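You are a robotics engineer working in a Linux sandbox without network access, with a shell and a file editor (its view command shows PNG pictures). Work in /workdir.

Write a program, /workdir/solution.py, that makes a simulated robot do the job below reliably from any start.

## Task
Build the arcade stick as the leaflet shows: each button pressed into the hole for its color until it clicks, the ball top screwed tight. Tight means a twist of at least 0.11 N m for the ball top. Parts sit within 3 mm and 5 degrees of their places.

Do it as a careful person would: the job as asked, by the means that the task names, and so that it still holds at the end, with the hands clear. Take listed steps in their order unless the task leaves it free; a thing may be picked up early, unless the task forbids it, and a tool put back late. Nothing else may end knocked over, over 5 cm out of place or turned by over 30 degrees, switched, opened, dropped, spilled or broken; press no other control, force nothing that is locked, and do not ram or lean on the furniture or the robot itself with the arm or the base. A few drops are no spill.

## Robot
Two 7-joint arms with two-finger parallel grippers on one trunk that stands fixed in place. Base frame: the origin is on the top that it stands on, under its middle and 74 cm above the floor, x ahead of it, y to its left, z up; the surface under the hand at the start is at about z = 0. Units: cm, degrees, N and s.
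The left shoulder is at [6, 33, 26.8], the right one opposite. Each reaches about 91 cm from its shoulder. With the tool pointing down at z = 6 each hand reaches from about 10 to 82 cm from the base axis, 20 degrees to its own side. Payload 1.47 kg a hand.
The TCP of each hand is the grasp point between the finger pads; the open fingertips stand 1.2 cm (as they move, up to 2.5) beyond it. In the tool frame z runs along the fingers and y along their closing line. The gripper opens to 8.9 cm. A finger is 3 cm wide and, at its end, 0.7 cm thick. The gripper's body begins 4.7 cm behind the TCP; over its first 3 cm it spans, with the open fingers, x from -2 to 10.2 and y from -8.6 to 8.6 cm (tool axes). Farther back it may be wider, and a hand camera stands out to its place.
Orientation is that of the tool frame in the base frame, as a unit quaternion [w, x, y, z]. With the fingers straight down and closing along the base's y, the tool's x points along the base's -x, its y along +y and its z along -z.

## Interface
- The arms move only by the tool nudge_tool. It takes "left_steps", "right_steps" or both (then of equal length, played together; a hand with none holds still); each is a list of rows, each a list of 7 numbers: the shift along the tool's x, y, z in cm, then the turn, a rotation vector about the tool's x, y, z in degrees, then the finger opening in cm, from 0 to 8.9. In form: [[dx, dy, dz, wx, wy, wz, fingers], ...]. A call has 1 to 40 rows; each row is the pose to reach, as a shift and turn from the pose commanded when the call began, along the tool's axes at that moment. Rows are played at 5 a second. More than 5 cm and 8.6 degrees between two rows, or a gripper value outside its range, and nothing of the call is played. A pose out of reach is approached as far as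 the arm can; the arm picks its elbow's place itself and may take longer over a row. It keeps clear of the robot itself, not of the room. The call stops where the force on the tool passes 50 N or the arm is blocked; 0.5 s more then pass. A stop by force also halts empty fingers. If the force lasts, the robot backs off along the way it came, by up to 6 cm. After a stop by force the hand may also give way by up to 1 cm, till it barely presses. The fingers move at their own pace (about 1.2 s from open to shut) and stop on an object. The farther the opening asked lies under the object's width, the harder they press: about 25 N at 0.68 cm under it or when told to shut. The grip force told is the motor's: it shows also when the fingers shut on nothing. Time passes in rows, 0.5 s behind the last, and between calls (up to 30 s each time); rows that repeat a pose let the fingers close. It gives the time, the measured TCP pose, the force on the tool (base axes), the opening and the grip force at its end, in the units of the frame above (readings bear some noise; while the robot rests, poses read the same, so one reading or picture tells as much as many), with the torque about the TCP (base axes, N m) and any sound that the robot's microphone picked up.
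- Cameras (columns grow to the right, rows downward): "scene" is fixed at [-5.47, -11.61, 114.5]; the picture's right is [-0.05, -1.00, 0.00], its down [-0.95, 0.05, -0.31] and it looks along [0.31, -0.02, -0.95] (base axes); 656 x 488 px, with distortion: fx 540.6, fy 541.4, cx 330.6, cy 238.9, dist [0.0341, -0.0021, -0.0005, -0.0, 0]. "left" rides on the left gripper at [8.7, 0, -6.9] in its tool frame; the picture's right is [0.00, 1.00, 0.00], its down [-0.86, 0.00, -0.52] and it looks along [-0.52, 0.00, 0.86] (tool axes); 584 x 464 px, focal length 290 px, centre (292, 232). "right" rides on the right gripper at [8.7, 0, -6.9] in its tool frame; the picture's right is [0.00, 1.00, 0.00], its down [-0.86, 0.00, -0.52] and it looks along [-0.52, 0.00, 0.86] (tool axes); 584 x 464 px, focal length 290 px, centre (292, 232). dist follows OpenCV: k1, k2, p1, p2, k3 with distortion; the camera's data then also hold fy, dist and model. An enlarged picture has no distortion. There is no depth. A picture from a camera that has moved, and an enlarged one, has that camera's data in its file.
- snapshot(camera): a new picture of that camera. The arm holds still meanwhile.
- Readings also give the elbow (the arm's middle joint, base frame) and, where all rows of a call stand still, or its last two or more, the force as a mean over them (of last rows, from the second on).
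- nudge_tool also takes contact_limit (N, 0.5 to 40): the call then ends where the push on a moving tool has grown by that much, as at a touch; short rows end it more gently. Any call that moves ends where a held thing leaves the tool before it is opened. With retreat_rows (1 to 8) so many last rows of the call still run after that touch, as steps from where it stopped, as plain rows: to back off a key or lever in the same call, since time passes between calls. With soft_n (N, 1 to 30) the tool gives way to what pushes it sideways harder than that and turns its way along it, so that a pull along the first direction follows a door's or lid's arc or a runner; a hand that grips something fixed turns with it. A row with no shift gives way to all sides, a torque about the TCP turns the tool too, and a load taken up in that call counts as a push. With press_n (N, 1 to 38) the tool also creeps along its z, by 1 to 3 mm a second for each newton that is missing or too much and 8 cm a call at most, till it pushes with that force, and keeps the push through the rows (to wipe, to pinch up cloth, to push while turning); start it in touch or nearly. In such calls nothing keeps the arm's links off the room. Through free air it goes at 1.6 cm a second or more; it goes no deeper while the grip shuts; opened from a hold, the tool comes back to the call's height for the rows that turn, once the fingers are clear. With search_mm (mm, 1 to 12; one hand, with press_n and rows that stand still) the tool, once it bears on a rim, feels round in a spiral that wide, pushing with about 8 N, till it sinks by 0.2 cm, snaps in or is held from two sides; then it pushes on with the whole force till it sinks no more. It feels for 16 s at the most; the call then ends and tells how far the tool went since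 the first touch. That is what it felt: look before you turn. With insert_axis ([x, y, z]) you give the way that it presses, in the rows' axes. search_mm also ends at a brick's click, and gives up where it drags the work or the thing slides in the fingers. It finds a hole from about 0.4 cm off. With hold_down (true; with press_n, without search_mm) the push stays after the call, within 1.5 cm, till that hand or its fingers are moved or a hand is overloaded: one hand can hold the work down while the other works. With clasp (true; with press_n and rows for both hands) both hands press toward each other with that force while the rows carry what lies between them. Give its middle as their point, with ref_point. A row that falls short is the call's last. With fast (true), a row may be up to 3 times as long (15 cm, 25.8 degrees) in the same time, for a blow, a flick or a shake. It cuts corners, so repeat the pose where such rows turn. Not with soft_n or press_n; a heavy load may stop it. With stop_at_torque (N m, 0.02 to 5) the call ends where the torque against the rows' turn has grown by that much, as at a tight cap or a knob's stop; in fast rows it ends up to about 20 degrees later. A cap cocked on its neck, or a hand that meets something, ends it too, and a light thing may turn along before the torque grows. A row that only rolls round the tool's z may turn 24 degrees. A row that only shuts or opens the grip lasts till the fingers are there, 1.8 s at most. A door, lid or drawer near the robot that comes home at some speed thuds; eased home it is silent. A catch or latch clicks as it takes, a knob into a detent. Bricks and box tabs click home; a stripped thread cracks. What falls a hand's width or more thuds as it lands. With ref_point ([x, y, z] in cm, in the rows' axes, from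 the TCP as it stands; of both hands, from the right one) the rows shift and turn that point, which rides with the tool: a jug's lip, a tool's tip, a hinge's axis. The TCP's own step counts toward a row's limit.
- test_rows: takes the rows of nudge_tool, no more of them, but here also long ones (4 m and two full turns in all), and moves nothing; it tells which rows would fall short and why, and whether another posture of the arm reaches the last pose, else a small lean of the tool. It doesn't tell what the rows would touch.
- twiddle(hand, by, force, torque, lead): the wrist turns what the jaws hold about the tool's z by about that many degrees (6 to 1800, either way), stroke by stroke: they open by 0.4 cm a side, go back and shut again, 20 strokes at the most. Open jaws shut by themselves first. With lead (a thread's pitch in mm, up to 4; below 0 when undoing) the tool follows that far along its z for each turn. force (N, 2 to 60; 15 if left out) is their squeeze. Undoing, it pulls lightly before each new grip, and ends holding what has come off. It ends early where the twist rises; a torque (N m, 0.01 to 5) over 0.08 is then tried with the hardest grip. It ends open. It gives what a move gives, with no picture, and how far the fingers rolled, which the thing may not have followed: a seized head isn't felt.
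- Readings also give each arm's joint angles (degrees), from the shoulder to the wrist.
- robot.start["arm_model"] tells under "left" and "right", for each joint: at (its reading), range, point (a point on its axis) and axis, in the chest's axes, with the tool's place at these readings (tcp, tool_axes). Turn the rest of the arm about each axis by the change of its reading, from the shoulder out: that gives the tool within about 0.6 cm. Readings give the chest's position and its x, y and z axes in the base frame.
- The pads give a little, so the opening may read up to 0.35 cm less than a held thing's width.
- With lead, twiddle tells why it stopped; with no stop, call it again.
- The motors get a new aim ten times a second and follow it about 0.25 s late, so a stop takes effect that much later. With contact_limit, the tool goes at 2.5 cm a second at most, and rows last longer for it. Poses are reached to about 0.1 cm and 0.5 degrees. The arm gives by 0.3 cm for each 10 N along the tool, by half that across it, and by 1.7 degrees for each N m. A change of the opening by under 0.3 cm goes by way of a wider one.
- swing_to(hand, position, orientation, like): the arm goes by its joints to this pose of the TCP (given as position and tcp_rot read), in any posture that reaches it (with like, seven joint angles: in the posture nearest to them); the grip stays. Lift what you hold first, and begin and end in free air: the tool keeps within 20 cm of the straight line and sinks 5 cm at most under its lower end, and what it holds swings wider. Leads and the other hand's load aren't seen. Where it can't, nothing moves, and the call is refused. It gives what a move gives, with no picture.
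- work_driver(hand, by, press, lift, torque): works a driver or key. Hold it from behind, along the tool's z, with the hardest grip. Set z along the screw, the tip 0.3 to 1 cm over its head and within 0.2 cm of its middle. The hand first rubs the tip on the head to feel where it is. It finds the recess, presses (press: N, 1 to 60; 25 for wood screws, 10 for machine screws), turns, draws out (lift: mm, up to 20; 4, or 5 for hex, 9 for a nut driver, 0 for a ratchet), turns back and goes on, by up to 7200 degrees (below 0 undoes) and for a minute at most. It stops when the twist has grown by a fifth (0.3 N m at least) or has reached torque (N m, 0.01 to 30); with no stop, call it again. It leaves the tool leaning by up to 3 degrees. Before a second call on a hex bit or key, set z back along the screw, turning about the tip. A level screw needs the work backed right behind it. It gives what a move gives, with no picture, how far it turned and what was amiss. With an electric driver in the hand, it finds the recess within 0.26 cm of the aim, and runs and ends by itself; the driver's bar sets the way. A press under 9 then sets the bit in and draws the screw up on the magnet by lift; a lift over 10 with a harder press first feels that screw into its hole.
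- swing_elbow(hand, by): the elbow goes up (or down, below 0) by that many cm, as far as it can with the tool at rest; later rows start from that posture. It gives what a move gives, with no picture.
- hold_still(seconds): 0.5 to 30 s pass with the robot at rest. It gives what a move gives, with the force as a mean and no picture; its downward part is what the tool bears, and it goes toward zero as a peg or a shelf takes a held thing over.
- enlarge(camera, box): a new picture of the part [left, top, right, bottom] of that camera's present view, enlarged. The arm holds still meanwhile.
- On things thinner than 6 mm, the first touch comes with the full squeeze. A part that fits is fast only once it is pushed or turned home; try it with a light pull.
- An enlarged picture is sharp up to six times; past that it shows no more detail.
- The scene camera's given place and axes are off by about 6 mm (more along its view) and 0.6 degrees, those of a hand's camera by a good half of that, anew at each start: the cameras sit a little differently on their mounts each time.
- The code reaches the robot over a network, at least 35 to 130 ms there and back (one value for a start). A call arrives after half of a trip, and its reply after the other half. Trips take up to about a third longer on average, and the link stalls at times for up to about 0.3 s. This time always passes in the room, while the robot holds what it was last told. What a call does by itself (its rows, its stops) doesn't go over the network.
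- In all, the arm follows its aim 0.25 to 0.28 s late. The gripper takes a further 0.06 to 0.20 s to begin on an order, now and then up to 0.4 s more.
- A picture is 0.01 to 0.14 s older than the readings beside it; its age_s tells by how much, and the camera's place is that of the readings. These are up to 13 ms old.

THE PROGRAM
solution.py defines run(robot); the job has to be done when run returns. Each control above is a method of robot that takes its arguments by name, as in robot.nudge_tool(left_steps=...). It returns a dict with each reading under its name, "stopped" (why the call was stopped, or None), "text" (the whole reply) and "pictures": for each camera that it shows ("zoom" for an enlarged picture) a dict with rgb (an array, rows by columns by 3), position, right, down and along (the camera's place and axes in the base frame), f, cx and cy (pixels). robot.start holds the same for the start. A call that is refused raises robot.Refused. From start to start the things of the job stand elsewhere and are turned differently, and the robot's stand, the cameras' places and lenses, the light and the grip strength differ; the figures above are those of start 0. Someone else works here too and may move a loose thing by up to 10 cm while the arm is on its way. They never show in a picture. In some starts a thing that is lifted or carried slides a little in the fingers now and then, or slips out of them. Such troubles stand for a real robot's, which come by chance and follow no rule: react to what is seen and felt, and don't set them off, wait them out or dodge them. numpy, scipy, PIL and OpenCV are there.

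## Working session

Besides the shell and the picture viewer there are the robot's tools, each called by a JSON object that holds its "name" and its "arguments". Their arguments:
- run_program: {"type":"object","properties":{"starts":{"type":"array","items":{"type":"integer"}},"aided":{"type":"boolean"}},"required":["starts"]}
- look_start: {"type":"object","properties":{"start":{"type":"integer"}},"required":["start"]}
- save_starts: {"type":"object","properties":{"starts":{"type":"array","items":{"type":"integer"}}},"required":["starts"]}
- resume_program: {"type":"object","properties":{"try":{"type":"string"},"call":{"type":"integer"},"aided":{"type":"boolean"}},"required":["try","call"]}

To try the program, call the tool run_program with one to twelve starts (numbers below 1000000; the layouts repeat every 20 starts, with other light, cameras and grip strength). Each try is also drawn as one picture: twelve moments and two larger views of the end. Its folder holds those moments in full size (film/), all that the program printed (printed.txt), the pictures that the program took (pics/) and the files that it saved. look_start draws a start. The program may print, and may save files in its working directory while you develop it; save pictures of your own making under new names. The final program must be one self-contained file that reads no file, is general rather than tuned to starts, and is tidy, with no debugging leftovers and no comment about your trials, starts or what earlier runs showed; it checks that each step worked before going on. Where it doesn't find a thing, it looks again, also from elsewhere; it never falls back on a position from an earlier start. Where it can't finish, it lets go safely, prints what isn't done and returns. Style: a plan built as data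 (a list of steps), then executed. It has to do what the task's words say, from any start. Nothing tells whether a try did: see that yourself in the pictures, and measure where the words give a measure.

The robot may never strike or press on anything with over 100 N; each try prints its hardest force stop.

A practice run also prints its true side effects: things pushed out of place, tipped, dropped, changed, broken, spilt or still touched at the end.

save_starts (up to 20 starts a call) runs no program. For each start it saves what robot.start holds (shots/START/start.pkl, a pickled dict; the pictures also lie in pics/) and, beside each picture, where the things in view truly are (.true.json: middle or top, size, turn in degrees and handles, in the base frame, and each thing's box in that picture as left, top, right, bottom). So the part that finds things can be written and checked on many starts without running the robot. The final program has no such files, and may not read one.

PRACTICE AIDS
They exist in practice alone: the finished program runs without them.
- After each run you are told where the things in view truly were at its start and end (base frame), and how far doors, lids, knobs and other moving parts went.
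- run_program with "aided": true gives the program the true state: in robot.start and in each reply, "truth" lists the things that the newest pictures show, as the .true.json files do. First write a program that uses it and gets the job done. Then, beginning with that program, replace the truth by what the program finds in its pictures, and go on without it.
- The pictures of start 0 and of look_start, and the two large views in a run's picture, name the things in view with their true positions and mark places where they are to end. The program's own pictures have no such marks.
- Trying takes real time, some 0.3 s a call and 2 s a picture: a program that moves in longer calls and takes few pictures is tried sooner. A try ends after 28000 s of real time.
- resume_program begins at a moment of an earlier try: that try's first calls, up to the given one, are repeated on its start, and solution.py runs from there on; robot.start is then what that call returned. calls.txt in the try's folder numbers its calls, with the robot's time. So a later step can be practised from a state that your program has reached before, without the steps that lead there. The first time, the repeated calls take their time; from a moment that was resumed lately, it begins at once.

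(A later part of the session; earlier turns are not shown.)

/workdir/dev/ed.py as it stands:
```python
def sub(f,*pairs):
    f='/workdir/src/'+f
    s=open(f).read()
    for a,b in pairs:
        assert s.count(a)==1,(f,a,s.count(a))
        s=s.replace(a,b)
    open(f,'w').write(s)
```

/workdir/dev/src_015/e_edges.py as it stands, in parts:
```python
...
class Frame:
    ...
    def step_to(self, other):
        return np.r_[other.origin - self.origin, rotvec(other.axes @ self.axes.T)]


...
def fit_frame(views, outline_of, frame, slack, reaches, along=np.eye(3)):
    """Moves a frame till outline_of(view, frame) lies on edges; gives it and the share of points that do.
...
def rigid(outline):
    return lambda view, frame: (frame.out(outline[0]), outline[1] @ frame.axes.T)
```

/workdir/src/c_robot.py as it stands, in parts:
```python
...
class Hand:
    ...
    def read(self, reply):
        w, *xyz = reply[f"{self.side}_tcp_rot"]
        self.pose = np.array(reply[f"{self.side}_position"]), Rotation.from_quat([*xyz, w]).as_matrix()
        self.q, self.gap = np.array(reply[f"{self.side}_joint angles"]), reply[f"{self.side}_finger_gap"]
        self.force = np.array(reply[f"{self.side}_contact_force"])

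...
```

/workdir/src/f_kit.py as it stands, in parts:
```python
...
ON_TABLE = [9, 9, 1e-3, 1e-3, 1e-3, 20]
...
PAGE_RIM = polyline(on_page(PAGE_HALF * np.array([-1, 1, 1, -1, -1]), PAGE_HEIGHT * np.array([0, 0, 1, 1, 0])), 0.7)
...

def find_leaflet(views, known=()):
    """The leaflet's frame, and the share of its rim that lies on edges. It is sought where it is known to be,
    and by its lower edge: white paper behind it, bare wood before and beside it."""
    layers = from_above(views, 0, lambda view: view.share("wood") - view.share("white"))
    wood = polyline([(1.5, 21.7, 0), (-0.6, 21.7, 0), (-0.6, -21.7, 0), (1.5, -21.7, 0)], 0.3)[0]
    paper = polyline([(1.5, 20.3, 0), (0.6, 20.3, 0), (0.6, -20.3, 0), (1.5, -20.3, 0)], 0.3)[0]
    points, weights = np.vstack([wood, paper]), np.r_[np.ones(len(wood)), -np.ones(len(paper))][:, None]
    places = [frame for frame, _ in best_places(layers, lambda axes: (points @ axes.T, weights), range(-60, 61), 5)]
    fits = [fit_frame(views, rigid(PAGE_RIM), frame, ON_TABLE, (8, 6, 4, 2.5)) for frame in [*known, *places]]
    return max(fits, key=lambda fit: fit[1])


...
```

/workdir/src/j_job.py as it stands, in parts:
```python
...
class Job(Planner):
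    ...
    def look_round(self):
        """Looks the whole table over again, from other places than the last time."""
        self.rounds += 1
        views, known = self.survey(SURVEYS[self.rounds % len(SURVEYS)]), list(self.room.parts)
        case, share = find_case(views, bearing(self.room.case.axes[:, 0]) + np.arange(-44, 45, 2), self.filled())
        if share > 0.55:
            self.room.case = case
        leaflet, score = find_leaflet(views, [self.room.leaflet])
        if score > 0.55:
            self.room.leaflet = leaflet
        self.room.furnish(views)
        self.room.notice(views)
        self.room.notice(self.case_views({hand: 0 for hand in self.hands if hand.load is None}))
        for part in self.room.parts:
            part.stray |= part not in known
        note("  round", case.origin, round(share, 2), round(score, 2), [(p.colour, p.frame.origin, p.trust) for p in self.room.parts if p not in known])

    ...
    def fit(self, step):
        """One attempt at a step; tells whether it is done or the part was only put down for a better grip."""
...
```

```bash
cd /workdir && cat src/i_plan.py; cat dev/t26.py dev/hooks.py dev/com.py dev/sum.sh dev/build.sh
```

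```text
# ---------------------------------------------------------------- choosing poses and ways

LEAST_SELF_CLEARANCE = 2.3
REST = (-42, 61, 34)    # an idle arm points backwards, which turns its shoulder away from the work
STRAIGHT = 16           # how far a part may lean in the hand and still be fitted without a second grip
YAWS = range(0, 360, 15)


@dataclass
class Option:
    """A pose for a hand, entered in a straight line from `back` behind it."""
    cost: float
    position: np.ndarray
    axes: np.ndarray
    gap: float
    back: np.ndarray = field(default_factory=lambda: np.zeros(3))
    hand: Hand = None
    q: np.ndarray = None


def padded_hand(gap):
    """The gripper with a margin that grows from the fingertips backwards."""
    balls = hand_balls(round(gap, 1)).copy()
    balls[:, 3] += np.interp(fingertip(gap) - balls[:, 2], (1, 7), (0.08, 0.5))
    return balls


def lean_to_stand(axes, axis):
    """The lean of the tool at which a part with this axis would stand upright."""
    x, _, z = axis @ axes
    return np.degrees(np.arctan2(x, -z))


def look_options(point, slant=35, side=None, distances=(19, 26)):
    """Poses whose camera sees the point, best from this slant off the vertical and from this side."""
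    options, aim = [], turn([0, 12, 0]) @ CAMERA_ALONG
    for yaw, lean, distance in itertools.product(YAWS, range(-55, 31, 13), distances):
        axes = tool_axes(yaw, lean)
        cost = abs(angle(axes @ aim, -UP) - slant) / 15 + abs(distance - distances[0]) / 7
        cost += 0 if side is None else angle(heading(yaw), heading(side)) / 15
        options.append(Option(cost, point - axes @ (CAMERA_AT + distance * aim), axes, BIG.width + 1.5))
    return options


def grasp_options(part):
    """Ways to grip a part square to its axis; those that need no second grip come first."""
    kind, options = part.kind, []
    ends = (1, -1) if kind.reversible else (1,)
    for end, roll, pitch in itertools.product(ends, YAWS, (*range(-180, 180, 10), -15, 15)):
        axis = end * part.frame.axes[:, 2]
        y = turn(axis * roll) @ across(axis)[0]
        z = turn(y * pitch) @ -axis
        if z[2] > -0.25 or abs(y[2]) > 0.5:
            continue
        axes = np.column_stack([np.cross(y, z), y, z])
        lean = lean_to_stand(axes, axis)
        cost = (abs(lean) > STRAIGHT) * 3 + abs(lean) / 40 + max(0, lean - 60, -25 - lean) / 5 + angle(z, -UP) / 30 + 3 * abs(y[2])
        contact = part.frame.origin + kind.grip * axis
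        for (rank, bite), aside, play in itertools.product(enumerate(kind.bites), (0, -0.6, 0.6, -1.1, 1.1), (1.5, 0.8)):
            position = contact + axes @ [aside, 0, bite - fingertip(kind.width)]
            options.append(Option(cost + 0.7 * rank + 2 * abs(aside) + 1.5 - play, position, axes, kind.width + play,
                                  4.5 * unit(UP - y * y[2] - z)))
    return options


def righted(axes, axis, but=0.0):
    """Tool axes turned the shortest way to where a held part's axis is within `but` degrees of upright."""
    tilt = angle(axes @ axis, UP)
    about = unit(np.cross(axes @ axis, UP)) if tilt < 175 else -axes[:, 1]
    return turn(about * max(tilt - but, 0)) @ axes


def place_options(load, feet, tilts, gap, rise):
    """Ways to bring a held part's lowest point to one of the feet (cost, point), with one of the tilts (cost, degrees)."""
    options = []
    for end, (tilt_cost, tilt) in itertools.product((1, -1) if load.kind.reversible else (1,), tilts):
        axis = end * load.frame.axes[:, 2]
        level = righted(tool_axes(0), axis, tilt)
        for yaw, (foot_cost, foot) in itertools.product(YAWS if level[2, 2] < -0.05 else (), feet):
            axes = turn(UP * yaw) @ level
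            position = foot + UP * load.kind.lowest(level @ axis) - axes @ load.frame.origin
            options.append(Option(tilt_cost + foot_cost + angle(level[:, 2], -UP) / 30, position, axes, gap, UP * rise))
    return options


class Planner:
    """Finds postures and ways that keep both arms clear of the room and of each other."""

    def __init__(self, robot):
        self.hands = [Hand(robot, side) for side in SIDES]
        self.hands[0].other, self.hands[1].other = self.hands[::-1]
        self.room = Room([hand.arm.shoulder for hand in self.hands] + [np.zeros(3)])
        self.columns = np.vstack([TRUNK_CORE] + [hand.arm.balls[hand.arm.link_of <= 1] for hand in self.hands])
        self.shunned = []
        self.rest = {hand: self.posture(hand, REST, 150) for hand in self.hands}

    @staticmethod
    def posture(hand, position, yaw, lean=0.0):
        """The posture for a pose that is given for the left arm and mirrored for the right."""
        position = np.array([position]) * [1, -hand.arm.mirror, 1]
        axes = tool_axes(-hand.arm.mirror * yaw, lean)[None]
        return hand.arm.solve(position, axes, hand.arm.seeds(position, axes, 0))[0][0]

    def clearances(self, hand, q, tool, other, but=None):
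        """For each posture, the room left to the things on the table and to the robot itself."""
        balls = np.concatenate([placed(tool, *hand.arm.poses(q)), hand.arm.body(q)[:, hand.arm.link_of >= 2]], 1)
        own = np.minimum(hand.arm.self_clearance(q, tool), ball_gaps(balls[:, balls[0, :, 3] > 0.7], other[other[:, 3] > 1.0]))
        balls[:, len(tool):, 3] += 1.0
        return self.room.clearance(balls, but), own

    def sort_out(self, hand, options, but):
        """Those options of one opening that the hand can take, each with its posture and full cost."""
        tool = padded_hand(options[0].gap)
        position, axes, back = (np.array([getattr(o, name) for o in options]) for name in ("position", "axes", "back"))
        along = np.array([placed(tool, position + share * back, axes) for share in (0, 0.4, 1)])
        room = self.room.clearance(along, but).min(0)
        keep = np.tile(np.flatnonzero((room > 0) & (ball_gaps(along, self.columns).min(0) > LEAST_SELF_CLEARANCE)), 3)
        if not len(keep):
            return []
        swivel, arm, other = np.repeat([0, -25, 25], len(keep) // 3), hand.arm, hand.other.shape(self.rest[hand.other])
        position, axes, back, room = position[keep], axes[keep], back[keep], room[keep]
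        end, good = arm.solve(position, axes, arm.seeds(position, axes, swivel))
        start, good_too = arm.solve(position + back, axes, end)
        links, own = np.minimum(*(self.clearances(hand, q, tool + [0, 0, 0, -0.05], other, but) for q in (start, end)))
        balls = placed(tool, position, axes)
        cloth = ((self.room.bare_around(balls) == 0) & (balls[..., 2] - balls[..., 3] < 4)).mean(1)
        cost = (2 * np.maximum(0.7 - room, 0) + np.interp(own, (2.2, 2.8, 4.2), (7, 2.5, 0)) + np.abs(swivel) / 25 + 10 * cloth
                + np.maximum(np.abs(end[:, 6]) - 120, 0) / 25 + np.maximum(55 - end[:, 3], 0) / 10
                + np.maximum(np.abs(end[:, 4]) - 90, 0) / 30 + np.abs(start - hand.q).max(1) / 120)
        good &= good_too & (links > 0) & (own > LEAST_SELF_CLEARANCE) & (np.abs(start - end).max(1) < 30)
        return [replace(options[keep[k]], cost=options[keep[k]].cost + cost[k], hand=hand, q=start[k])
                for k in np.flatnonzero(good)]

    def choices(self, options, hands, but=None):
        """The options that a hand can take, the cheapest first; `hands` maps each hand to its extra cost."""
        options, ready = sorted(options, key=lambda option: option.cost), []
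        for first in range(0, len(options), 240):
            batch = options[first:first + 240]
            for hand, gap in itertools.product(hands, {option.gap for option in batch}):
                found = self.sort_out(hand, [option for option in batch if option.gap == gap], but)
                ready += [replace(option, cost=option.cost + hands[hand]) for option in found]
            ready.sort(key=lambda option: option.cost)
            while ready and (first + 240 >= len(options) or ready[0].cost < batch[-1].cost + 2):
                yield ready.pop(0)

    def carried(self, hand):
        tool = padded_hand(hand.gap)
        if hand.load is None:
            return tool
        return np.vstack([tool, np.r_[hand.load.frame.origin, max(hand.load.kind.foot, 1.0)]])

    def is_free(self, hand, a, b):
        """Whether the joints can go straight from one posture to another."""
        q = np.linspace(a, b, int(np.abs(b - a).max() / 3) + 4)
        room, own = self.clearances(hand, q, self.carried(hand), hand.other.shape())
        position = hand.arm.poses(q)[0]
        gone = np.r_[0, np.linalg.norm(np.diff(position, axis=0), axis=1).cumsum()]
        wanted = np.minimum(np.minimum(room[0] + 0.15 * gone, room[-1] + 0.15 * (gone[-1] - gone)) - 0.3, 2.0)
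        off_line = np.linalg.norm(position - np.linspace(position[0], position[-1], len(q)), axis=1).max()
        return (room >= wanted).all() and own.min() > min(own[0] - 0.3, own[-1] - 0.3, 3.5) \
            and off_line < 17 and position[:, 2].min() > position[[0, -1], 2].min() - 3

    def above(self, hand, q):
        """Postures with the tool drawn back and up from where it is in q."""
        position, axes = (a[0] for a in hand.arm.poses(q[None]))
        outward = heading(bearing(position - hand.arm.shoulder))
        places = np.array([position + up * UP - back * axes[:, 2] + out * outward for up, back, out in
                           ((0, 6, 0), (12, 0, 0), (5, 5, 8), (24, 0, 0), (20, 0, 10), (14, 0, -8))])
        found, good = hand.arm.solve(places, np.tile(axes, (len(places), 1, 1)), np.tile(q, (len(places), 1)))
        return list(found[good & (np.abs(found - q).max(1) < 90)])

    def way(self, hand, goal, refused):
        """The postures by which the hand can get to a goal, or None; it leaves out the refused moves."""
        high = [self.posture(hand, place, yaw) for place, yaw in (([36, 36, 38], 0), ([32, 8, 38], -45), ([16, 68, 38], 75))]
        nodes = [hand.q, goal, *self.above(hand, hand.q), *self.above(hand, goal), *high]
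        seconds = 1 + np.abs(np.array(nodes)[:, None] - nodes).max(-1) / 50
        queue, done = [(seconds[0, 1], 0.0, [0])], set()
        while queue:
            _, spent, path = heapq.heappop(queue)
            last, move = path[-1], np.array([nodes[k] for k in path[-2:]])
            if last in done or (last and (any(np.abs(move - other).max() < 2 for other in refused)
                                          or not self.is_free(hand, *move))):
                continue
            if last == 1:
                return [nodes[k] for k in path[1:]]
            done.add(last)
            for k in set(range(len(nodes))) - done:
                onward = spent + seconds[last, k]
                heapq.heappush(queue, (onward + seconds[k, 1] * (k != 1), onward, path + [k]))
        return None

    def travel(self, hand, goal, tries=2):
        """Takes the arm to a posture; tells whether it got there."""
        refused = []
        while np.abs(hand.q - goal).max() > 1 and len(refused) < tries:
            way = self.way(hand, goal, refused)
            if way is None:
                return False
            failed = next((q for q in way if not hand.swing(q)), None)
            if failed is None:
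                return True
            refused.append([hand.q, failed])
        return len(refused) < tries

    def back_off(self, hand):
        """Draws the tool a little way towards where it has most room."""
        places = hand.position + 4 * all_directions(40)
        q, good = hand.arm.solve(places, np.tile(hand.axes, (40, 1, 1)), np.tile(hand.q, (40, 1)))
        room, own = self.clearances(hand, q, self.carried(hand), hand.other.shape())
        hand.slide(places[(np.minimum(room, 3) + np.minimum(own, 6) + places[:, 2] / 10 + 9 * good).argmax()], contact_limit=10)

    def park(self, hand):
        for _ in range(5):
            if self.travel(hand, self.rest[hand], tries=4):
                return
            self.back_off(hand)
        raise Trouble(f"the {hand.side} arm finds no way to its resting place")

    def shuns(self, option):
        return any(option.hand is other.hand and np.linalg.norm(option.position - other.position) < 0.9
                   and np.linalg.norm(rotvec(option.axes @ other.axes.T)) < 18 for other in self.shunned)

    def take(self, choices, patience=12):
        """Goes to the start of the first choice that the robot can carry out."""
        for option in itertools.islice(itertools.filterfalse(self.shuns, choices), patience):
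            hand = option.hand
            self.park(hand.other)
            if hand.load is None and abs(hand.asked - option.gap) > 0.05:
                hand.fingers(option.gap)
            if self.travel(hand, option.q) and (not option.back.any() or hand.can_slide(option.position)):
                return option
            self.shunned.append(option)
            if not self.way(hand, self.rest[hand], []):
                self.back_off(hand)
        raise Unreachable("no pose for it is in reach")

    def sights(self, point, hands, radius=1.5, **wishes):
        """Poses from which a camera has a free view of a ball round this point."""
        for option in self.choices(look_options(point, **wishes), hands):
            hand, eye = option.hand, option.position + option.axes @ CAMERA_AT
            rim = circle(point, unit(eye - point), radius, 8)[0]
            rays = np.linspace(rim, eye, 25)[:-1].reshape(-1, 3)
            robot = np.vstack([hand.arm.body(option.q[None])[0], hand.other.shape(self.rest[hand.other]), TRUNK])
            free = ball_gaps(np.c_[rays, np.zeros(len(rays))], robot) > 0.3
            if free and not self.room.hides(eye, rim).any():
                yield option
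exec(open('dev/t21.py').read().split("if __name__")[0])
f0,s=find_leaflet(V(1,31)); print(f0.origin,s)
for a,b in((97,104),):
    for k in ([],[f0]):
        f,s=find_leaflet(V(a,b),k); print(a,b,len(k),f.origin,bearing(f.axes[:,0]),s)
for run in sorted(glob.glob('runs/01[68]_*')):
    V,C=run_views(run,8)
    for c in C.values(): balance(c,[v.renewed() for v in V if v.camera is c])
    V=[v.renewed() for v in V]; case,ag=calibrate(V,find_case(V)[0]); V=[v.renewed() for v in V]
    f,s=find_leaflet(V); print(run[5:],len(ag),case.into(f.origin)[:2],round(s,2),[ (round(np.linalg.norm(g.origin-f.origin),1).item(),round(t,2).item()) for g,t in(find_leaflet(V[:4]),find_leaflet(V[4:]))])


# ---- DEV HOOKS
import pickle, time, traceback
np.set_printoptions(precision=2, suppress=True, linewidth=250)
DEV = dict(truth=[], t=0, n=0, log=open('log.txt', 'w'), calls=0, t0=time.time())
def note(*a, frame=None, view=None):
    extra = ''
    if frame is not None:
        T = [t for t in DEV['truth'] if 'centre' in t and 'board' not in t['name']]
        t = min(T, key=lambda t: np.linalg.norm(frame.origin - t['centre']), default=None)
        extra = f"tilt {angle(frame.axes[:, 2], UP):.0f}" + (f" ERR {frame.origin - t['centre']} {t['name']} T{t['tilt']}" if t else '')
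    if view is not None:
        DEV['n'] += 1; extra += f" #{DEV['n']}"
        pickle.dump(dict(pic=view.picture, cam=view.camera.__dict__, blind=view.blind, truth=DEV['truth'], frame=frame and frame.__dict__, tag=a[0].strip(), a=[str(x) for x in a]), open(f"v{DEV['n']:03d}.pkl", 'wb'))
    print(f"{DEV['t']:.0f}/{DEV['calls']}", *a, extra, file=DEV['log'], flush=True)
class Spy:
    def __init__(s, r): s.r = r; s.start = r.start; s.Refused = r.Refused
    def __getattr__(s, name):
        def f(**k):
            DEV['calls'] += 1
            try: r = getattr(s.r, name)(**k)
            except s.r.Refused as e: note('    refused', name, str(e)[:90]); raise
            DEV['t'] = r.get('time', DEV['t'])
            if name == 'snapshot': DEV['truth'] = r.get('truth', [])
            if name == 'test_rows' and 'fall short' in r['text']: note('    test', r['text'][:150])
            st = r.get('stopped')
            if st and 'contact_limit' not in k or r.get('heard'): note('    call', name, st, r.get('heard'))
            return r
        return f
_run = run
def run(robot):
    try: _run(Spy(robot))
    except Exception: note(traceback.format_exc()); print(traceback.format_exc()[-600:])
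    note('END real', round(time.time() - DEV['t0']), 'cpu', round(time.process_time()))
import sys,pickle,glob,time,json
sys.path.insert(0,'dev')
from mos import mosaic
for f in sorted(glob.glob('src/*.py')): exec(compile(open(f).read(),f,'exec'))
np.set_printoptions(precision=2,suppress=True,linewidth=200)
PAL=np.array([(0,190,190),(0,170,0),(255,255,0),(255,120,0),(255,0,0),(150,0,220),(0,60,255),(255,255,255),(150,120,80),(0,0,0),(120,120,120)],np.uint8)
SURV=sorted(glob.glob('runs/01[01]_start*/survey.pkl'),key=lambda f:int(f.split('start')[1].split('/')[0]))
def survey(f):
    o,t,s=pickle.load(open(f,'rb'))
    T={(x['name'],tuple(x['centre'])):x for x in t if 'centre' in x}
    C={k:Camera() for k in SIDES}
    V=[View(v['pic'],C[v['side']],v['blind']) for v in o]
    for c in C.values(): balance(c,[v for v in V if v.camera is c])
    V=[v.renewed() for v in V]
    return V,list(T.values()),s
def labels(v): 
    a=PAL[v.colours]; a[v.open_view==0]=(a[v.open_view==0]*.5+np.array([0,50,80])).astype(np.uint8); return a

def draw(im,v,P,col=(0,255,0),k=1):
    for u in v.project(P): cv2.circle(im,tuple(np.clip(np.rint((u+.5)*k*16-8),-9999,99999).astype(int).tolist()),8,col,-1,cv2.LINE_AA,4)
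    return im
def calibrated():
    return [([View(p,Camera(**c),b) for p,c,b in V],T,Frame(**c)) for V,T,c in pickle.load(open('dev/calib.pkl','rb'))]
def truth_parts(T):
    return [t for t in T if any(k in t['name'] for k in('button','ball','cover','washer')) and 'board' not in t['name']]
def tcolour(n): return 'white' if 'washer' in n else 'red' if ('ball' in n or 'cover' in n) else n.split()[1]
def tkind(n): return WASHER if 'washer' in n else BALL if 'ball' in n else COVER if 'cover' in n else BIG if 'big' in n else SMALL
def make_room(V,c):
    R=Room([np.array([6,33.,0]),np.array([6,-33.,0])]); R.case=c; R.leaflet,_=find_leaflet(V); R.furnish(V); R.notice(V); return R
class FakeRobot:
    def __init__(s,n=0): s.start=pickle.load(open(f'shots/{n}/start.pkl','rb'))
def truth_frame(t):
    k=tkind(t['name']); c=np.array(t['centre'],float); ti=t['tilt']
    ax=UP if ti==0 else np.cos(np.radians(ti))*UP+np.sin(np.radians(ti))*heading(t['yaw']+90)
    if k is BALL: c=c-.1*ax
    return Frame(c,upright_to(ax))
def pic(f):
    d=json.load(open(f[:-4]+'.json')); d={k:(np.array(v) if isinstance(v,list) else v) for k,v in d.items()}
    d['rgb']=cv2.imread(f)[...,::-1].copy(); return d
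def own_blind(p,gap=8.9):
    ax=np.column_stack([p['right'],p['down'],p['along']]) @ np.array([[0,1,0],[-0.8564,0,-0.5162],[-0.5162,0,0.8564]])
    return placed(hand_balls(gap),p['position']-ax@CAMERA_AT,ax)
def run_views(run,n=14):
    fs=[f for f in sorted(glob.glob(run+'/pics/*.png'),key=lambda f:int(f.split('/')[-1].split('_')[0])) if '/000_' not in f][:n]
    C={k:Camera() for k in SIDES}
    return [View(pic(f),C[f.split('_')[-1][:-4]],own_blind(pic(f),8.9 if i<8 else 4.9)) for i,f in enumerate(fs)],C
def load(run,n):
    d=pickle.load(open(f'{run}/v{n:03d}.pkl','rb'))
    d['view']=View(d['pic'],Camera(**d['cam']),d['blind']); d['frame']=d['frame'] and Frame(**d['frame'])
    T=truth_parts(d['truth'])
    d['t']=min(T,key=lambda t:np.linalg.norm(d['frame'].origin-t['centre']),default=None) if d['frame'] else None
    return d
def dataset(pat='runs/014*'):
    out=[]
    for run in sorted(glob.glob(pat)):
        for f in sorted(glob.glob(run+'/v*.pkl')):
            d=load(run,int(f[-7:-4])); d['id']=run.split('start')[1]+'#'+str(int(f[-7:-4])); d['run']=run
            if d['t'] and np.linalg.norm(d['frame'].origin-d['t']['centre'])>2: d['t']=None
            out.append(d)
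    return out
#!/bin/sh
# sh dev/sum.sh RUNPREFIX : the unusual lines of each log
for d in runs/$1_*; do echo "== $d"; cat $d/printed.txt | grep -v '^$' | head -8; grep -E '!|gone|round|down|END|test|Error|call ' $d/log.txt | grep -v -E 'None snap|torque asked' | cut -c1-${2:-130}; done
cd /workdir; cat src/*.py dev/hooks.py "$@" > solution.py; python3 -m pyflakes solution.py 2>/dev/null | grep -v -e redefinition; python3 -c "import solution"
```

```bash
cd /workdir && cat src/a_head.py src/c_robot.py src/g_parts.py src/d_colour.py
```

```text
"""Builds the arcade stick as its leaflet shows. Units: cm, degrees, N, s."""
import contextlib
import heapq
import itertools
import statistics
from dataclasses import dataclass, field, replace
from functools import cached_property, lru_cache
from typing import Callable

import cv2
import numpy as np
from scipy import ndimage
from scipy.spatial.transform import Rotation

UP = np.array([0.0, 0.0, 1.0])
SIDES = ("left", "right")


class Trouble(Exception):
    """A step did not work out; the text says how."""


class Moved(Trouble):
    """The case or the leaflet has left its place."""


class Slipped(Trouble):
    """A part has left the fingers."""


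class Unreachable(Trouble):
    """Neither hand can take a pose that would serve."""


class Missing(Trouble):
    """A part is nowhere to be seen."""


# ---------------------------------------------------------------- geometry

def unit(v):
    v = np.asarray(v, float)
    return v / np.maximum(np.linalg.norm(v, axis=-1, keepdims=True), 1e-9)


def turn(rotvec):
    return Rotation.from_rotvec(rotvec, degrees=True).as_matrix()


def rotvec(matrix):
    return Rotation.from_matrix(matrix).as_rotvec(degrees=True)


def angle(a, b):
    return float(np.degrees(np.arccos(np.clip(unit(a) @ unit(b), -1, 1))))


def bearing(v):
    return float(np.degrees(np.arctan2(v[1], v[0])))


def heading(yaw):
    return np.array([np.cos(np.radians(yaw)), np.sin(np.radians(yaw)), 0.0])


def tool_axes(yaw, lean=0.0):
    """Fingers down with the camera towards yaw; a positive lean lifts the camera's side."""
    return turn(UP * yaw) @ turn([0, -lean, 0]) @ np.diag([1.0, -1.0, -1.0])


def across(axis):
    """Two directions square to an axis and to each other."""
    first = unit(np.cross(axis, UP if abs(axis[2]) < 0.9 else [0, 1, 0]))
    return first, np.cross(axis, first)


def circle(centre, axis, radius, count):
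    """Points of a circle, and its tangents there."""
    (first, second), phase = across(axis), np.arange(count)[:, None] * 2 * np.pi / count
    outward = np.cos(phase) * first + np.sin(phase) * second
    return centre + radius * outward, np.cross(axis, outward)


def chain(a, b, radius, spacing=1.0):
    """Balls (x, y, z, radius) along a line."""
    count = int(np.ceil(np.linalg.norm(np.subtract(b, a)) / (spacing * radius))) + 1
    return np.c_[np.linspace(a, b, count), np.full(count, radius)]



# ---------------------------------------------------------------- pictures and hands

@dataclass
class Camera:
    """How a hand's camera differs from its data: a shift and turn on its mount, and a colour cast."""
    mount: np.ndarray = field(default_factory=lambda: np.zeros(6))
    cast: np.ndarray = field(default_factory=lambda: np.zeros(3))


class View:
    """A picture with its camera's place; `blind` is the robot as balls."""

    def __init__(self, picture, camera, blind):
        given = Rotation.from_matrix(np.column_stack([picture[k] for k in ("right", "down", "along")])).as_matrix()
        self.picture, self.camera, self.blind, mount = picture, camera, blind, camera.mount
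        self.position, self.axes = picture["position"] + given @ mount[:3], given @ turn(mount[3:])
        self.f, self.centre = picture["f"], np.array([picture["cx"], picture["cy"]]) - 0.5
        self.size = np.array(picture["rgb"].shape[1::-1])

    def renewed(self, blind=None):
        return View(self.picture, self.camera, self.blind if blind is None else blind)

    def project(self, points):
        local = (np.asarray(points) - self.position) @ self.axes
        return self.centre + self.f * local[..., :2] / np.maximum(local[..., 2:], 0.1)

    def ray(self, pixels):
        flat = (np.asarray(pixels, float) - self.centre) / self.f
        return unit(np.concatenate([flat, np.ones(flat.shape[:-1] + (1,))], -1) @ self.axes.T)

    def on_level(self, pixels, z):
        ray = self.ray(pixels)
        return self.position + ray * (z - self.position[2]) / np.minimum(ray[..., 2:], -0.05)

    def scale(self, point):
        """Pixels per cm at this point."""
        return self.f / max((point - self.position) @ self.axes[:, 2], 1.0)

    def inside(self, pixels, margin=0):
        return ((pixels >= margin) & (pixels <= self.size - 1 - margin)).all(-1)

    def shows(self, points, margin=0):
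        """Which points lie in the picture and not behind the robot."""
        pixels = self.project(points)
        return self.inside(pixels, margin) & (self.pick(self.open_view, pixels) > 0)

    def pick(self, image, pixels):
        cell = np.clip(np.rint(pixels), 0, self.size - 1).astype(int)
        return image[cell[..., 1], cell[..., 0]]

    @cached_property
    def open_view(self):
        mask = np.ones(self.size[::-1], np.uint8)
        for *centre, radius in self.blind * [1, 1, 1, 1.1] + [0, 0, 0, 0.2]:
            towards, far = unit(centre - self.position), np.linalg.norm(centre - self.position)
            if far > radius and towards @ self.axes[:, 2] > 0.2:
                rim = self.project(circle(centre, towards, radius * far / np.sqrt(far ** 2 - radius ** 2), 16)[0])
                cv2.fillConvexPoly(mask, np.clip(rim, -9999, 9999).astype(np.int32), 0)
        return mask

    @cached_property
    def light(self):
        return (self.picture["rgb"].astype(np.float32) / 255) ** 2.2

    @cached_property
    def logs(self):
        smooth = cv2.GaussianBlur(self.picture["rgb"].astype(np.float32), (0, 0), 0.8)
        return np.log(smooth + 10) - self.camera.cast.astype(np.float32)

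    @cached_property
    def colours(self):
        return colour_map(self.logs)

    def share(self, colour):
        return (self.colours == COLOURS.index(colour)).astype(np.float32)


class Hand:
    """One arm with its gripper and camera."""

    def __init__(self, robot, side):
        self.robot, self.side, self.arm = robot, side, Arm(robot.start, side)
        self.other, self.camera, self.clicked = None, Camera(), False
        self.load, self.gripped = None, None    # the part in the fingers, and its frame in the tool's when they shut
        self.read(robot.start)
        self.position, self.axes = self.pose
        self.asked = min(self.gap, FULL_OPEN)

    def read(self, reply):
        w, *xyz = reply[f"{self.side}_tcp_rot"]
        self.pose = np.array(reply[f"{self.side}_position"]), Rotation.from_quat([*xyz, w]).as_matrix()
        self.q, self.gap = np.array(reply[f"{self.side}_joint angles"]), reply[f"{self.side}_finger_gap"]
        self.force = np.array(reply[f"{self.side}_contact_force"])

    def call(self, control, **arguments):
        reply = getattr(self.robot, control)(**arguments)
        self.read(reply)
        self.other.read(reply)
        self.clicked |= any(sound in str(reply.get("heard")) for sound in ("snap", "click"))
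        if reply["stopped"] or control != "nudge_tool" or "press_n" in arguments:
            self.position, self.axes = self.pose
        if self.load and not self.grips(self.load.kind):
            self.load = None
            raise Slipped("it slipped out of the fingers")
        return reply

    def grips(self, kind):
        return abs(self.gap - kind.width) < 0.45 and self.gap > self.asked + 0.25

    def shape(self, q=None):
        """The whole arm as balls."""
        q = (self.q if q is None else q)[None]
        return np.vstack([self.arm.body(q)[0], placed(hand_balls(round(self.gap, 1)), *self.arm.poses(q))[0]])

    def rows(self, position, axes, step):
        shift, twist = (position - self.position) @ self.axes, rotvec(self.axes.T @ axes)
        count = int(np.clip(np.ceil(max(np.linalg.norm(shift) / step, np.linalg.norm(twist) / 6)), 1, 38))
        return [[*(shift * k / count).tolist(), *(twist * k / count).tolist(), float(self.asked)]
                for k in range(1, count + 1)]

    def can_slide(self, position):
        rows = self.rows(position, self.axes, 1.5)
        return "fall short" not in self.robot.test_rows(**{f"{self.side}_steps": rows})["text"]

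    def slide(self, position, step=1.5, axes=None, **options):
        """Moves the tool along a straight line; gives why it stopped early, or None."""
        axes = self.axes if axes is None else axes
        rows = self.rows(position, axes, step)
        self.position, self.axes = np.array(position), axes
        return self.call("nudge_tool", **{f"{self.side}_steps": rows + rows[-1:]}, **options)["stopped"]

    def fingers(self, gap):
        self.asked = float(np.clip(gap, 0, FULL_OPEN))
        self.slide(self.position)

    def twiddle(self, by, lead, **options):
        """Turns what is between the fingers; gives why it stopped early, or None."""
        reply = self.call("twiddle", hand=self.side, by=by, force=15, lead=lead, **options)
        note("  twiddle", reply["stopped"], self.pose[0], reply.get("fingers rolled"), reply.get("heard"), self.gap)
        self.asked = self.gap
        return reply["stopped"]

    def swing(self, q):
        """Goes to a posture by the joints; tells whether the robot found a way."""
        position, axes = (a[0] for a in self.arm.poses(q[None]))
        *xyz, w = Rotation.from_matrix(axes).as_quat().tolist()
        try:
            stopped = self.call("swing_to", hand=self.side, position=position.tolist(), orientation=[w, *xyz],
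                                like=q.tolist())["stopped"]
        except self.robot.Refused:
            return False
        if stopped:
            raise Trouble(f"the {self.side} arm was stopped: {stopped}")
        self.position, self.axes = position, axes
        return True

    def settle(self, position, axes):
        """A small, exact move."""
        q, good = self.arm.solve(position[None], axes[None], self.q[None])
        if not (good[0] and self.swing(q[0])):
            self.slide(position, axes=axes)

    def held(self):
        """The part in the fingers, in the base frame."""
        return replace(self.load, frame=Frame(*self.pose).carry(self.load.frame))

    def look(self):
        held = [np.r_[self.held().frame.origin, 2.0]] if self.load else []
        blind = np.vstack([self.shape(), self.other.shape(), TRUNK + [0, 0, 0, 0.5], *held])
        return View(self.robot.snapshot(camera=self.side)["pictures"][self.side], self.camera, blind)

    def look_closer(self, view, point, radius):
        """An enlarged picture of a ball of this radius around a point of the present view."""
        half = min(max(radius * view.scale(point) / view.size[1], 1 / 12), 0.5) * view.size
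        middle = np.clip(view.project(point) + 0.5, half, view.size - half)
        box = np.rint(np.r_[middle - half, middle + half]).astype(int).tolist()
        nearer = np.linalg.norm(view.blind[:, :3] - view.position, axis=1) < np.linalg.norm(point - view.position)
        return View(self.robot.enlarge(camera=self.side, box=box)["pictures"]["zoom"], self.camera, view.blind[nearer])


# ---------------------------------------------------------------- the loose parts

@dataclass(frozen=True)
class Kind:
    """A round part. Heights count from its middle, along its axis."""
    name: str
    profile: tuple          # (height, radius) of its corners, from the foot up
    bores: tuple            # (height, radius) of the mouths of its bore
    grip: float             # the height at which the pads bear
    bites: tuple            # how far the fingertips may reach past that, the best first
    steepest: float = 180   # the most that it is sought to lean
    reversible: bool = False
    sphere: float = 0.0     # the radius of a ball, whose profile is only its foot

    @cached_property
    def foot(self):
        return -self.profile[0][0]

    @cached_property
    def width(self):
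        return 2 * max(self.sphere, *(radius for _, radius in self.profile))

    @cached_property
    def drums(self):
        """(from, to, radius) of cylinders that enclose it."""
        steps = [(a[0], b[0], max(a[1], b[1])) for a, b in zip(self.profile, self.profile[1:]) if b[0] > a[0]]
        runs = [list(run) for _, run in itertools.groupby(steps, key=lambda step: step[2])]
        return [(run[0][0], *run[-1][1:]) for run in runs] or [(-self.foot, self.sphere, self.sphere)]

    @cached_property
    def rims(self):
        return joined([circle(height * UP, UP, radius, int(20 + 18 * radius))
                       for height, radius in self.profile + self.bores if radius])

    def contains(self, points):
        z, r = points[..., 2], np.hypot(points[..., 0], points[..., 1])
        if self.sphere:
            return (np.hypot(z, r) < self.sphere - 0.01) & (z > 0.01 - self.foot)
        return r < np.interp(z, *zip(*self.profile), left=0, right=0) - 0.01

    def contour(self, eye):
        """Where the part's round sides turn away from an eye in its own frame."""
        if self.sphere:
            ratio = self.sphere / np.linalg.norm(eye)
            points, tangents = circle(eye * ratio ** 2, unit(eye), self.sphere * np.sqrt(1 - ratio ** 2), 72)
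            return [(points[points[:, 2] > -self.foot], tangents[points[:, 2] > -self.foot])]
        lines = []
        for (low, radius), (high, upper), side in itertools.product(self.profile, self.profile, (-1, 1)):
            if radius == upper < np.hypot(*eye[:2]) and high > low + 0.25:
                foot = radius * heading(bearing(eye) + side * np.degrees(np.arccos(radius / np.hypot(*eye[:2]))))
                lines.append(polyline([foot + low * UP, foot + high * UP], 0.15))
        return lines

    def outline(self, view, frame):
        """The edges of the part that a view can see."""
        eye = frame.into(view.position)
        points, tangents = joined([self.rims] + self.contour(eye))
        rays = points[:, None] + unit(eye - points)[:, None] * np.geomspace(0.04, 3.5, 16)[:, None]
        seen = ~self.contains(rays).any(1)
        return frame.out(points[seen]), tangents[seen] @ frame.axes.T

    def lowest(self, axis):
        """How far it reaches below its middle with this axis."""
        if self.sphere and axis[2] < self.foot / self.sphere:
            return self.sphere
        return max(radius * np.hypot(*axis[:2]) - height * axis[2] for height, radius in self.profile)


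def button(name, body, plunger_top):
    flange, plunger = body + 0.205, body - 0.275
    return Kind(name, ((-1.4, body - 0.2), (-1.1, body), (0.6, body), (0.6, flange), (0.91, flange), (1.03, flange - 0.11),
                       (1.03, plunger), (plunger_top, plunger), (1.4, 0)), (), 0.76, (0.9, 0.6, 0.3, 0.0))


BIG, SMALL = button("big button", 1.467, 1.3), button("small button", 1.167, 1.27)
WASHER = Kind("dust washer", ((-0.1, 1.9), (0.1, 1.9)), ((-0.1, 0.5), (0.1, 0.5)), 0.0, (0.6, 0.3, -0.1), 50, True)
COVER = Kind("shaft cover", ((-1.3, 0.695), (1.3, 0.695)), ((-1.3, 0.5), (1.3, 0.5)), 0.4, (0.8, 0.5, 0.35), 90, True)
BALL = Kind("ball top", ((-1.6, 0.69),), ((-1.6, 0.33),), 0.0, (0.9, 0.55), 0, sphere=1.745)
KINDS = {"teal": [BIG], "orange": [BIG], "yellow": [BIG], "purple": [BIG], "green": [SMALL],
         "red": [SMALL, COVER, BALL], "white": [SMALL, WASHER]}


def hole_kind(hole):
    return SMALL if HOLE_RADII[hole] < SMALL.width / 2 else BIG


def upright_to(axis):
    return np.column_stack([*across(axis), axis])


def all_directions(count):
    z = np.linspace(1, -1, count)
    return np.array([np.sqrt(1 - h * h) * heading(137.508 * k) + h * UP for k, h in enumerate(z)])


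RESTING_AXES = [UP, -UP] + [unit(heading(yaw) + 0.1 * UP) for yaw in range(0, 360, 4)]


def fit_part(view, kind, middles, axes, roam, slack=(1.5, 1.5, 1.5, 25, 25, 25), along=np.eye(3)):
    """The frame that fits best, starting from these axes and within roam (cm) of the middles; and its share of edges."""
    guesses, starts = [Frame(middle, upright_to(axis)) for middle in np.atleast_2d(middles) for axis in axes], []
    for _, frame in best_shifts(view, kind.outline, guesses, roam):
        if len(starts) < 4 and all(angle(frame.axes[:, 2], other.axes[:, 2]) > 15 for other in starts):
            starts.append(frame)
    slack = [*slack[:3], 1e-3, 1e-3, 1e-3] if kind.sphere else slack
    schedules = [np.maximum(np.array(reaches) * view.scale(starts[0].origin), 2.5)
                 for reaches in ((0.25, 0.18, 0.12, 0.08, 0.08), (0.1, 0.08, 0.08, 0.08))]
    return max((fit_frame([view], kind.outline, frame, slack, reaches, along)
                for frame in starts for reaches in schedules), key=lambda fit: fit[1])


def shade_of(view, kind, frame):
    """The tint of a part in a view."""
    pixels = view.project(kind.outline(view, frame)[0])
    inner = (pixels + pixels.mean(0)) / 2
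    return np.median(tint(view.pick(view.logs, np.vstack([inner, (pixels + inner) / 2]))), 0)


def recognise(view, kinds, middle):
    """The kind and frame of the part near this point, and the share of its outline that is seen."""
    fits = [(kind, *fit_part(view, kind, middle, [axis for axis in axes if angle(axis, UP) <= kind.steepest], 1.0))
            for kind in kinds for axes in (RESTING_AXES, all_directions(400))]
    fits = [(kind, frame, share) for kind, frame, share in fits
            if frame.origin[2] - kind.lowest(frame.axes[:, 2]) > -0.4 and np.linalg.norm(frame.origin - middle) < 3.5]
    return max(fits, key=lambda fit: fit[2], default=(None, None, 0.0))


def bore_of(view, centre):
    """The axis of the ball top whose bore shows darkest against the flat round it, and that contrast."""
    (height, radius), = BALL.bores
    axes = all_directions(20000)
    axes = axes[(unit(view.position - centre - height * axes) * axes).sum(1) < -0.12]
    first = unit(np.cross(axes, view.position - centre))[:, None]
    phase = np.radians(np.arange(0, 360, 30))[:, None]
    outward = np.cos(phase) * first + np.sin(phase) * np.cross(axes[:, None], first)
    mouths = centre + np.multiply.outer(height + np.linspace(-0.04, 0.04, 5), axes)[:, :, None]
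    inner, outer = (view.pick(view.logs[..., 0], view.project(mouths + share * radius * outward)) for share in (0.6, 1.5))
    contrast = np.percentile(outer - inner, 15, axis=-1).max(0)
    return unit(axes[contrast >= 0.8 * contrast.max()].sum(0)) if contrast.max() > 0 else UP, contrast.max()


@dataclass(eq=False)
class Part:
    """A loose part, or a spot of colour that may be one."""
    colour: str
    frame: Frame
    width: float
    kind: Kind = None
    trust: float = 1.0
    doubts: int = 0
    stray: bool = False     # it is not where it lay at first

    def drums(self):
        kind = self.kind
        if kind is None:
            return [(self.frame.origin, UP, self.width / 2 + 0.2, 2.0)]
        return [(self.frame.out(UP * (low + high) / 2), self.frame.axes[:, 2], radius, (high - low) / 2)
                for low, high, radius in kind.drums]


# ---------------------------------------------------------------- colours

HUES = {"teal": -176, "green": 146, "yellow": 80, "orange": 40, "red": -2, "pink": -28, "purple": -60, "blue": -128}
COLOURS = [*HUES, "white", "wood", "dark", "dull"]
WHITE_POINT, WOOD_TINT = np.array([0.04, 0.07]), np.array([0.15, 0.24])


def tint(logs):
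    """Colour without brightness, as a vector from white."""
    return logs[..., :2] - logs[..., 1:] - WHITE_POINT


def hue_gaps(tints, names):
    hue = np.degrees(np.arctan2(tints[..., 1], tints[..., 0]))
    return np.abs((hue[..., None] - np.array([HUES[name] for name in names]) + 180) % 360 - 180)


def colour_of(shade, kind):
    """Which of the colours that this kind of part comes in the tint is, or None."""
    names = [name for name in HUES if kind in KINDS.get(name, ())]
    if np.linalg.norm(shade) < 0.27 or not names:
        return "white" if kind in KINDS["white"] and np.linalg.norm(shade) < 0.33 else None
    gaps = hue_gaps(shade, names)
    return names[gaps.argmin()] if gaps.min() < 35 else None


def colour_map(logs):
    """For each pixel, its colour's place in COLOURS."""
    tints, bright = tint(logs), logs.max(-1)
    strength = np.linalg.norm(tints, axis=-1)
    along = tints @ unit(WOOD_TINT)
    aside = np.abs(tints @ unit(WOOD_TINT[::-1] * [1, -1]))
    wood = (along > 0.13) & (along < 0.58) & (aside < 0.13) & (bright > 4.2)
    level = np.median(bright[wood]) if wood.mean() > 0.03 else 5.3
    rules = [(wood, COLOURS.index("wood")), ((strength > 0.38) & (bright > 3.8), hue_gaps(tints, HUES).argmin(-1)),
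             ((strength < 0.16) & (logs.min(-1) > level - 0.35), COLOURS.index("white")),
             (bright < level - 0.45, COLOURS.index("dark"))]
    return np.select(*zip(*rules), COLOURS.index("dull")).astype(np.uint8)


def balance(camera, views):
    """Sets a camera's colour cast by the wood in its views."""
    logs = np.vstack([view.logs[view.open_view > 0] for view in views])
    tints, wood = tint(logs[logs.max(1) > 4.4]), WOOD_TINT
    for _ in range(3):
        wood = np.median(tints[np.linalg.norm(tints - wood, axis=1) < 0.17], 0)
    camera.cast = camera.cast + [wood[0] - WOOD_TINT[0], 0, WOOD_TINT[1] - wood[1]]
```

```bash
cd /workdir && cat dev/ed.py; cat dev/t21.py dev/t22.py dev/t24.py dev/t25.py; python - <<'E'
exec(open('dev/ed.py').read())
sub('f_kit.py',('''def find_leaflet(views, known=()):
    """The leaflet's frame, and the share of its rim that lies on edges. It is sought where it is known to be,
    and by its lower edge: white paper behind it, bare wood before and beside it."""
''','''def find_leaflet(views, before=None):
    """The leaflet's frame, and the share of its rim that lies on edges. It is sought by its lower edge: white paper
    behind it, bare wood before and beside it. Once it has been found, it is sought only at and near that place."""
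'''),
('''    fits = [fit_frame(views, rigid(PAGE_RIM), frame, ON_TABLE, (8, 6, 4, 2.5)) for frame in [*known, *places]]
    return max(fits, key=lambda fit: fit[1])
''','''    places = places[:1] if before is None else [before] + [
        frame for frame in places if np.linalg.norm(frame.origin - before.origin) < 13 and abs(before.step_to(frame)[5]) < 30]
    return max((fit_frame(views, rigid(PAGE_RIM), frame, ON_TABLE, (8, 6, 4, 2.5)) for frame in places), key=lambda fit: fit[1])
'''))
sub('j_job.py',('find_leaflet(views, [self.room.leaflet])','find_leaflet(views, self.room.leaflet)'))
E
sed -i 's/for k in (\[\],\[f0\]):/for k in (None,f0):/; s/print(a,b,len(k),/print(a,b,k is not None,/; s/(find_leaflet(V\[:4\]),find_leaflet(V\[4:\]))/(find_leaflet(V[:4],f),find_leaflet(V[4:],f))/' dev/t26.py; time python dev/t26.py
```

```text
def sub(f,*pairs):
    f='/workdir/src/'+f
    s=open(f).read()
    for a,b in pairs:
        assert s.count(a)==1,(f,a,s.count(a))
        s=s.replace(a,b)
    open(f,'w').write(s)
exec(open('dev/com.py').read())
run='runs/018_start63'
fs=[f for f in sorted(glob.glob(run+'/pics/*.png'),key=lambda f:int(f.split('/')[-1].split('_')[0])) if '/000_' not in f and 'zoom' not in f]
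num=lambda f:int(f.split('/')[-1].split('_')[0])
d=pickle.load(open(run+'/v001.pkl','rb')); d2=pickle.load(open(run+'/v007.pkl','rb'))
C=dict(left=Camera(**d['cam']),right=Camera(**d2['cam']))
def V(a,b): return [View(pic(f),C[f.split('_')[-1][:-4]],own_blind(pic(f),4.9)) for f in fs if a<=num(f)<=b]
if __name__=='__main__':
  for a,b in((1,31),(97,104)):
    v=V(a,b); f,s=find_leaflet(v); print(a,b,len(v),f.origin,bearing(f.axes[:,0]),s)
  page = polyline(on_page(PAGE_HALF * np.array([-1, 1, 1, -1, -1]), PAGE_HEIGHT * np.array([0, 0, 1, 1, 0])), 0.4)
  print([num(f) for f in fs if 230<num(f)<330])
  mosaic([draw(x.picture['rgb'].copy(),x,f.out(page[0])) for x in V(97,104)]+[load(run,n)['pic']['rgb'] for n in (19,21)],3,scale=0.7)
import pickle,glob,numpy as np,collections
for run in sorted(glob.glob('runs/01[4568]_*')):
    H=collections.defaultdict(list)
    for f in sorted(glob.glob(run+'/v*.pkl')):
        for t in pickle.load(open(f,'rb'))['truth']:
            if 'centre' in t and not any(k in t['name'] for k in('big','small','ball','cover','washer')):
                H[t['name']].append((int(f[-7:-4]),*t['centre'][:2],t.get('yaw')))
    out=[]
    for k,v in H.items():
        v=np.array(v,float); d=np.linalg.norm(v[:,1:3]-v[0,1:3],axis=1)
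        out.append(f"{k[:11]}:{len(v)}" + (f" MOVED {d.max():.1f} at #{int(v[(d>0.25).argmax(),0])}" if d.max()>0.25 else ''))
    print(run[5:],out)
exec(open('dev/com.py').read())
P=Planner(FakeRobot())
for h in P.hands: h.q=P.rest[h]
def setup(c):
    R=P.room; R.case=Frame(np.r_[c,0.],np.eye(3)); R.leaflet=Frame(np.array([c[0]+17.5,c[1],0]),np.eye(3)); R.boards=[Frame(R.case.out([0,s,0]),np.eye(3)) for s in(28,-28)]; R.bare=R.bare*0+9; return R
def query(R,kind,x,y,axis=UP):
    z=R.floor(np.array([x,y,0.])); p=Part('red',Frame(np.array([x,y,z+kind.lowest(axis)]),upright_to(axis)),3,kind); R.parts=[]
    if z>2 or R.distance(np.array([[x,y,z+1.45]]))[0]<1.4: return None,None
    R.parts=[p]; return p,next(P.choices(grasp_options(p),{h:0 for h in P.hands},p),False)
if __name__=='__main__':
    R=setup(np.array(eval(sys.argv[1]))); xs,ys=eval(sys.argv[2]),eval(sys.argv[3]); print('   y',*[f'{y:4.0f}' for y in ys])
    for x in xs:
        row=[]
        for y in ys:
            p,o=query(R,BIG,x,y); row.append('   .' if p is None else '  ##' if o is False else f'{o.hand.side[0]}{min(o.cost,99):.0f}'.rjust(4))
        print(f'{x:4.0f}',*row,flush=True)
exec(open('dev/com.py').read())
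num=lambda f:int(f.split('/')[-1].split('_')[0])
PAGE=polyline(on_page(PAGE_HALF * np.array([-1, 1, 1, -1, -1]), PAGE_HEIGHT * np.array([0, 0, 1, 1, 0])), 0.7)
RIM=rectangle(*CASE_HALF,PANEL,0.6)
def stands(R,view,outline,frame,reach=5):
    p,t=rigid(outline)(view,frame); ok=~R.hides(view.position,p+0.3*UP)
    ok&=view.shows(p,12)
    if ok.sum()<40: return ok.sum(),1
    return ok.sum(),fit_frame([view],rigid((outline[0][ok],outline[1][ok])),frame,(0.3,0.3,0.1,0.2,0.2,0.5),(6,3,2))[1]
out=[]; rng=np.random.default_rng(0)
for run in sys.argv[1:]:
    fs=[f for f in sorted(glob.glob(run+'/pics/*.png'),key=num) if '/000_' not in f and 'zoom' not in f]
    V,C=run_views(run,14)
    for c in C.values(): balance(c,[v.renewed() for v in V if v.camera is c])
    V=[v.renewed() for v in V]; case,_=calibrate(V,find_case(V[:8])[0]); V=[v.renewed() for v in V]
    R=Room([]); R.case=case; R.leaflet,s=find_leaflet(V[:8])
    for f in fs[14:]:
        p=pic(f); v=View(p,C[f.split('_')[-1][:-4]],own_blind(p,4.5))
        sh=np.r_[heading(rng.uniform(0,360))*rng.uniform(3,10),0,0,0]
        out.append((f,*stands(R,v,PAGE,R.leaflet),*stands(R,v,PAGE,R.leaflet.moved(sh)),*stands(R,v,RIM,case),*stands(R,v,RIM,case.moved(sh))))
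A=np.array([o[1:] for o in out]); print(len(A))
for k,name in enumerate(['page true','page moved','case true','case moved']):
    n,s=A[:,2*k],A[:,2*k+1]; m=n>=40
    print(name,m.sum(),np.percentile(s[m],[0,1,5,25,50,75,95]))
    if k%2==0: print([(out[i][0][9:],int(n[i]),round(s[i],2)) for i in np.flatnonzero(m&(s<0.65))][:8])
[49.13  3.81  0.  ] 0.8820598006644518
97 104 False [65.62 40.82  0.  ] -45.63442147220709 0.6301369863013698
97 104 True [49.1   3.83  0.  ] -0.4804563209536068 0.7825
016_start62 8 [18.86 -1.82] 0.9 [(0.0, 0.91), (0.0, 0.9)]
016_start63 8 [17.65  3.9 ] 0.95 [(0.0, 0.93), (0.0, 0.91)]
016_start65 8 [17.47  0.49] 0.91 [(0.1, 0.9), (0.0, 0.91)]
016_start67 5 [17.1   8.07] 0.76 [(0.1, 0.66), (0.0, 0.93)]
016_start69 5 [17.85 -1.68] 0.86 [(0.1, 0.82), (0.0, 0.89)]
016_start71 7 [18.36 -4.88] 0.89 [(0.0, 0.94), (0.0, 0.85)]
016_start72 8 [18.47  5.13] 0.89 [(0.0, 0.89), (0.0, 0.89)]
016_start73 7 [16.84  1.76] 0.9 [(0.1, 0.92), (0.0, 0.91)]
016_start74 8 [18.49 -3.36] 0.9 [(0.1, 0.9), (0.1, 0.92)]
016_start75 5 [15.87  0.02] 0.82 [(0.1, 0.84), (0.0, 0.89)]
016_start78 7 [15.89 -0.01] 0.9 [(0.0, 0.92), (0.1, 0.94)]
016_start79 8 [18.08 10.77] 0.88 [(0.0, 0.87), (0.1, 0.93)]
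018_start41 7 [18.17 -1.05] 0.88 [(0.1, 0.92), (0.1, 0.85)]
018_start44 6 [16.33 -5.71] 0.91 [(0.0, 0.93), (0.0, 0.9)]
018_start46 7 [17.41  8.07] 0.94 [(0.0, 0.92), (0.1, 0.99)]
018_start48 8 [18.26 -0.84] 0.88 [(0.1, 0.92), (0.1, 0.92)]
018_start57 8 [16.36  0.12] 0.91 [(0.0, 0.93), (0.1, 0.88)]
018_start63 8 [17.65  3.89] 0.92 [(0.0, 0.95), (0.0, 0.91)]
018_start67 5 [17.09  8.07] 0.74 [(0.1, 0.74), (0.0, 0.91)]
018_start72 8 [18.48  5.12] 0.85 [(0.0, 0.89), (0.1, 0.89)]
real	2m58.269s
user	3m4.480s
sys	0m0.772s
```

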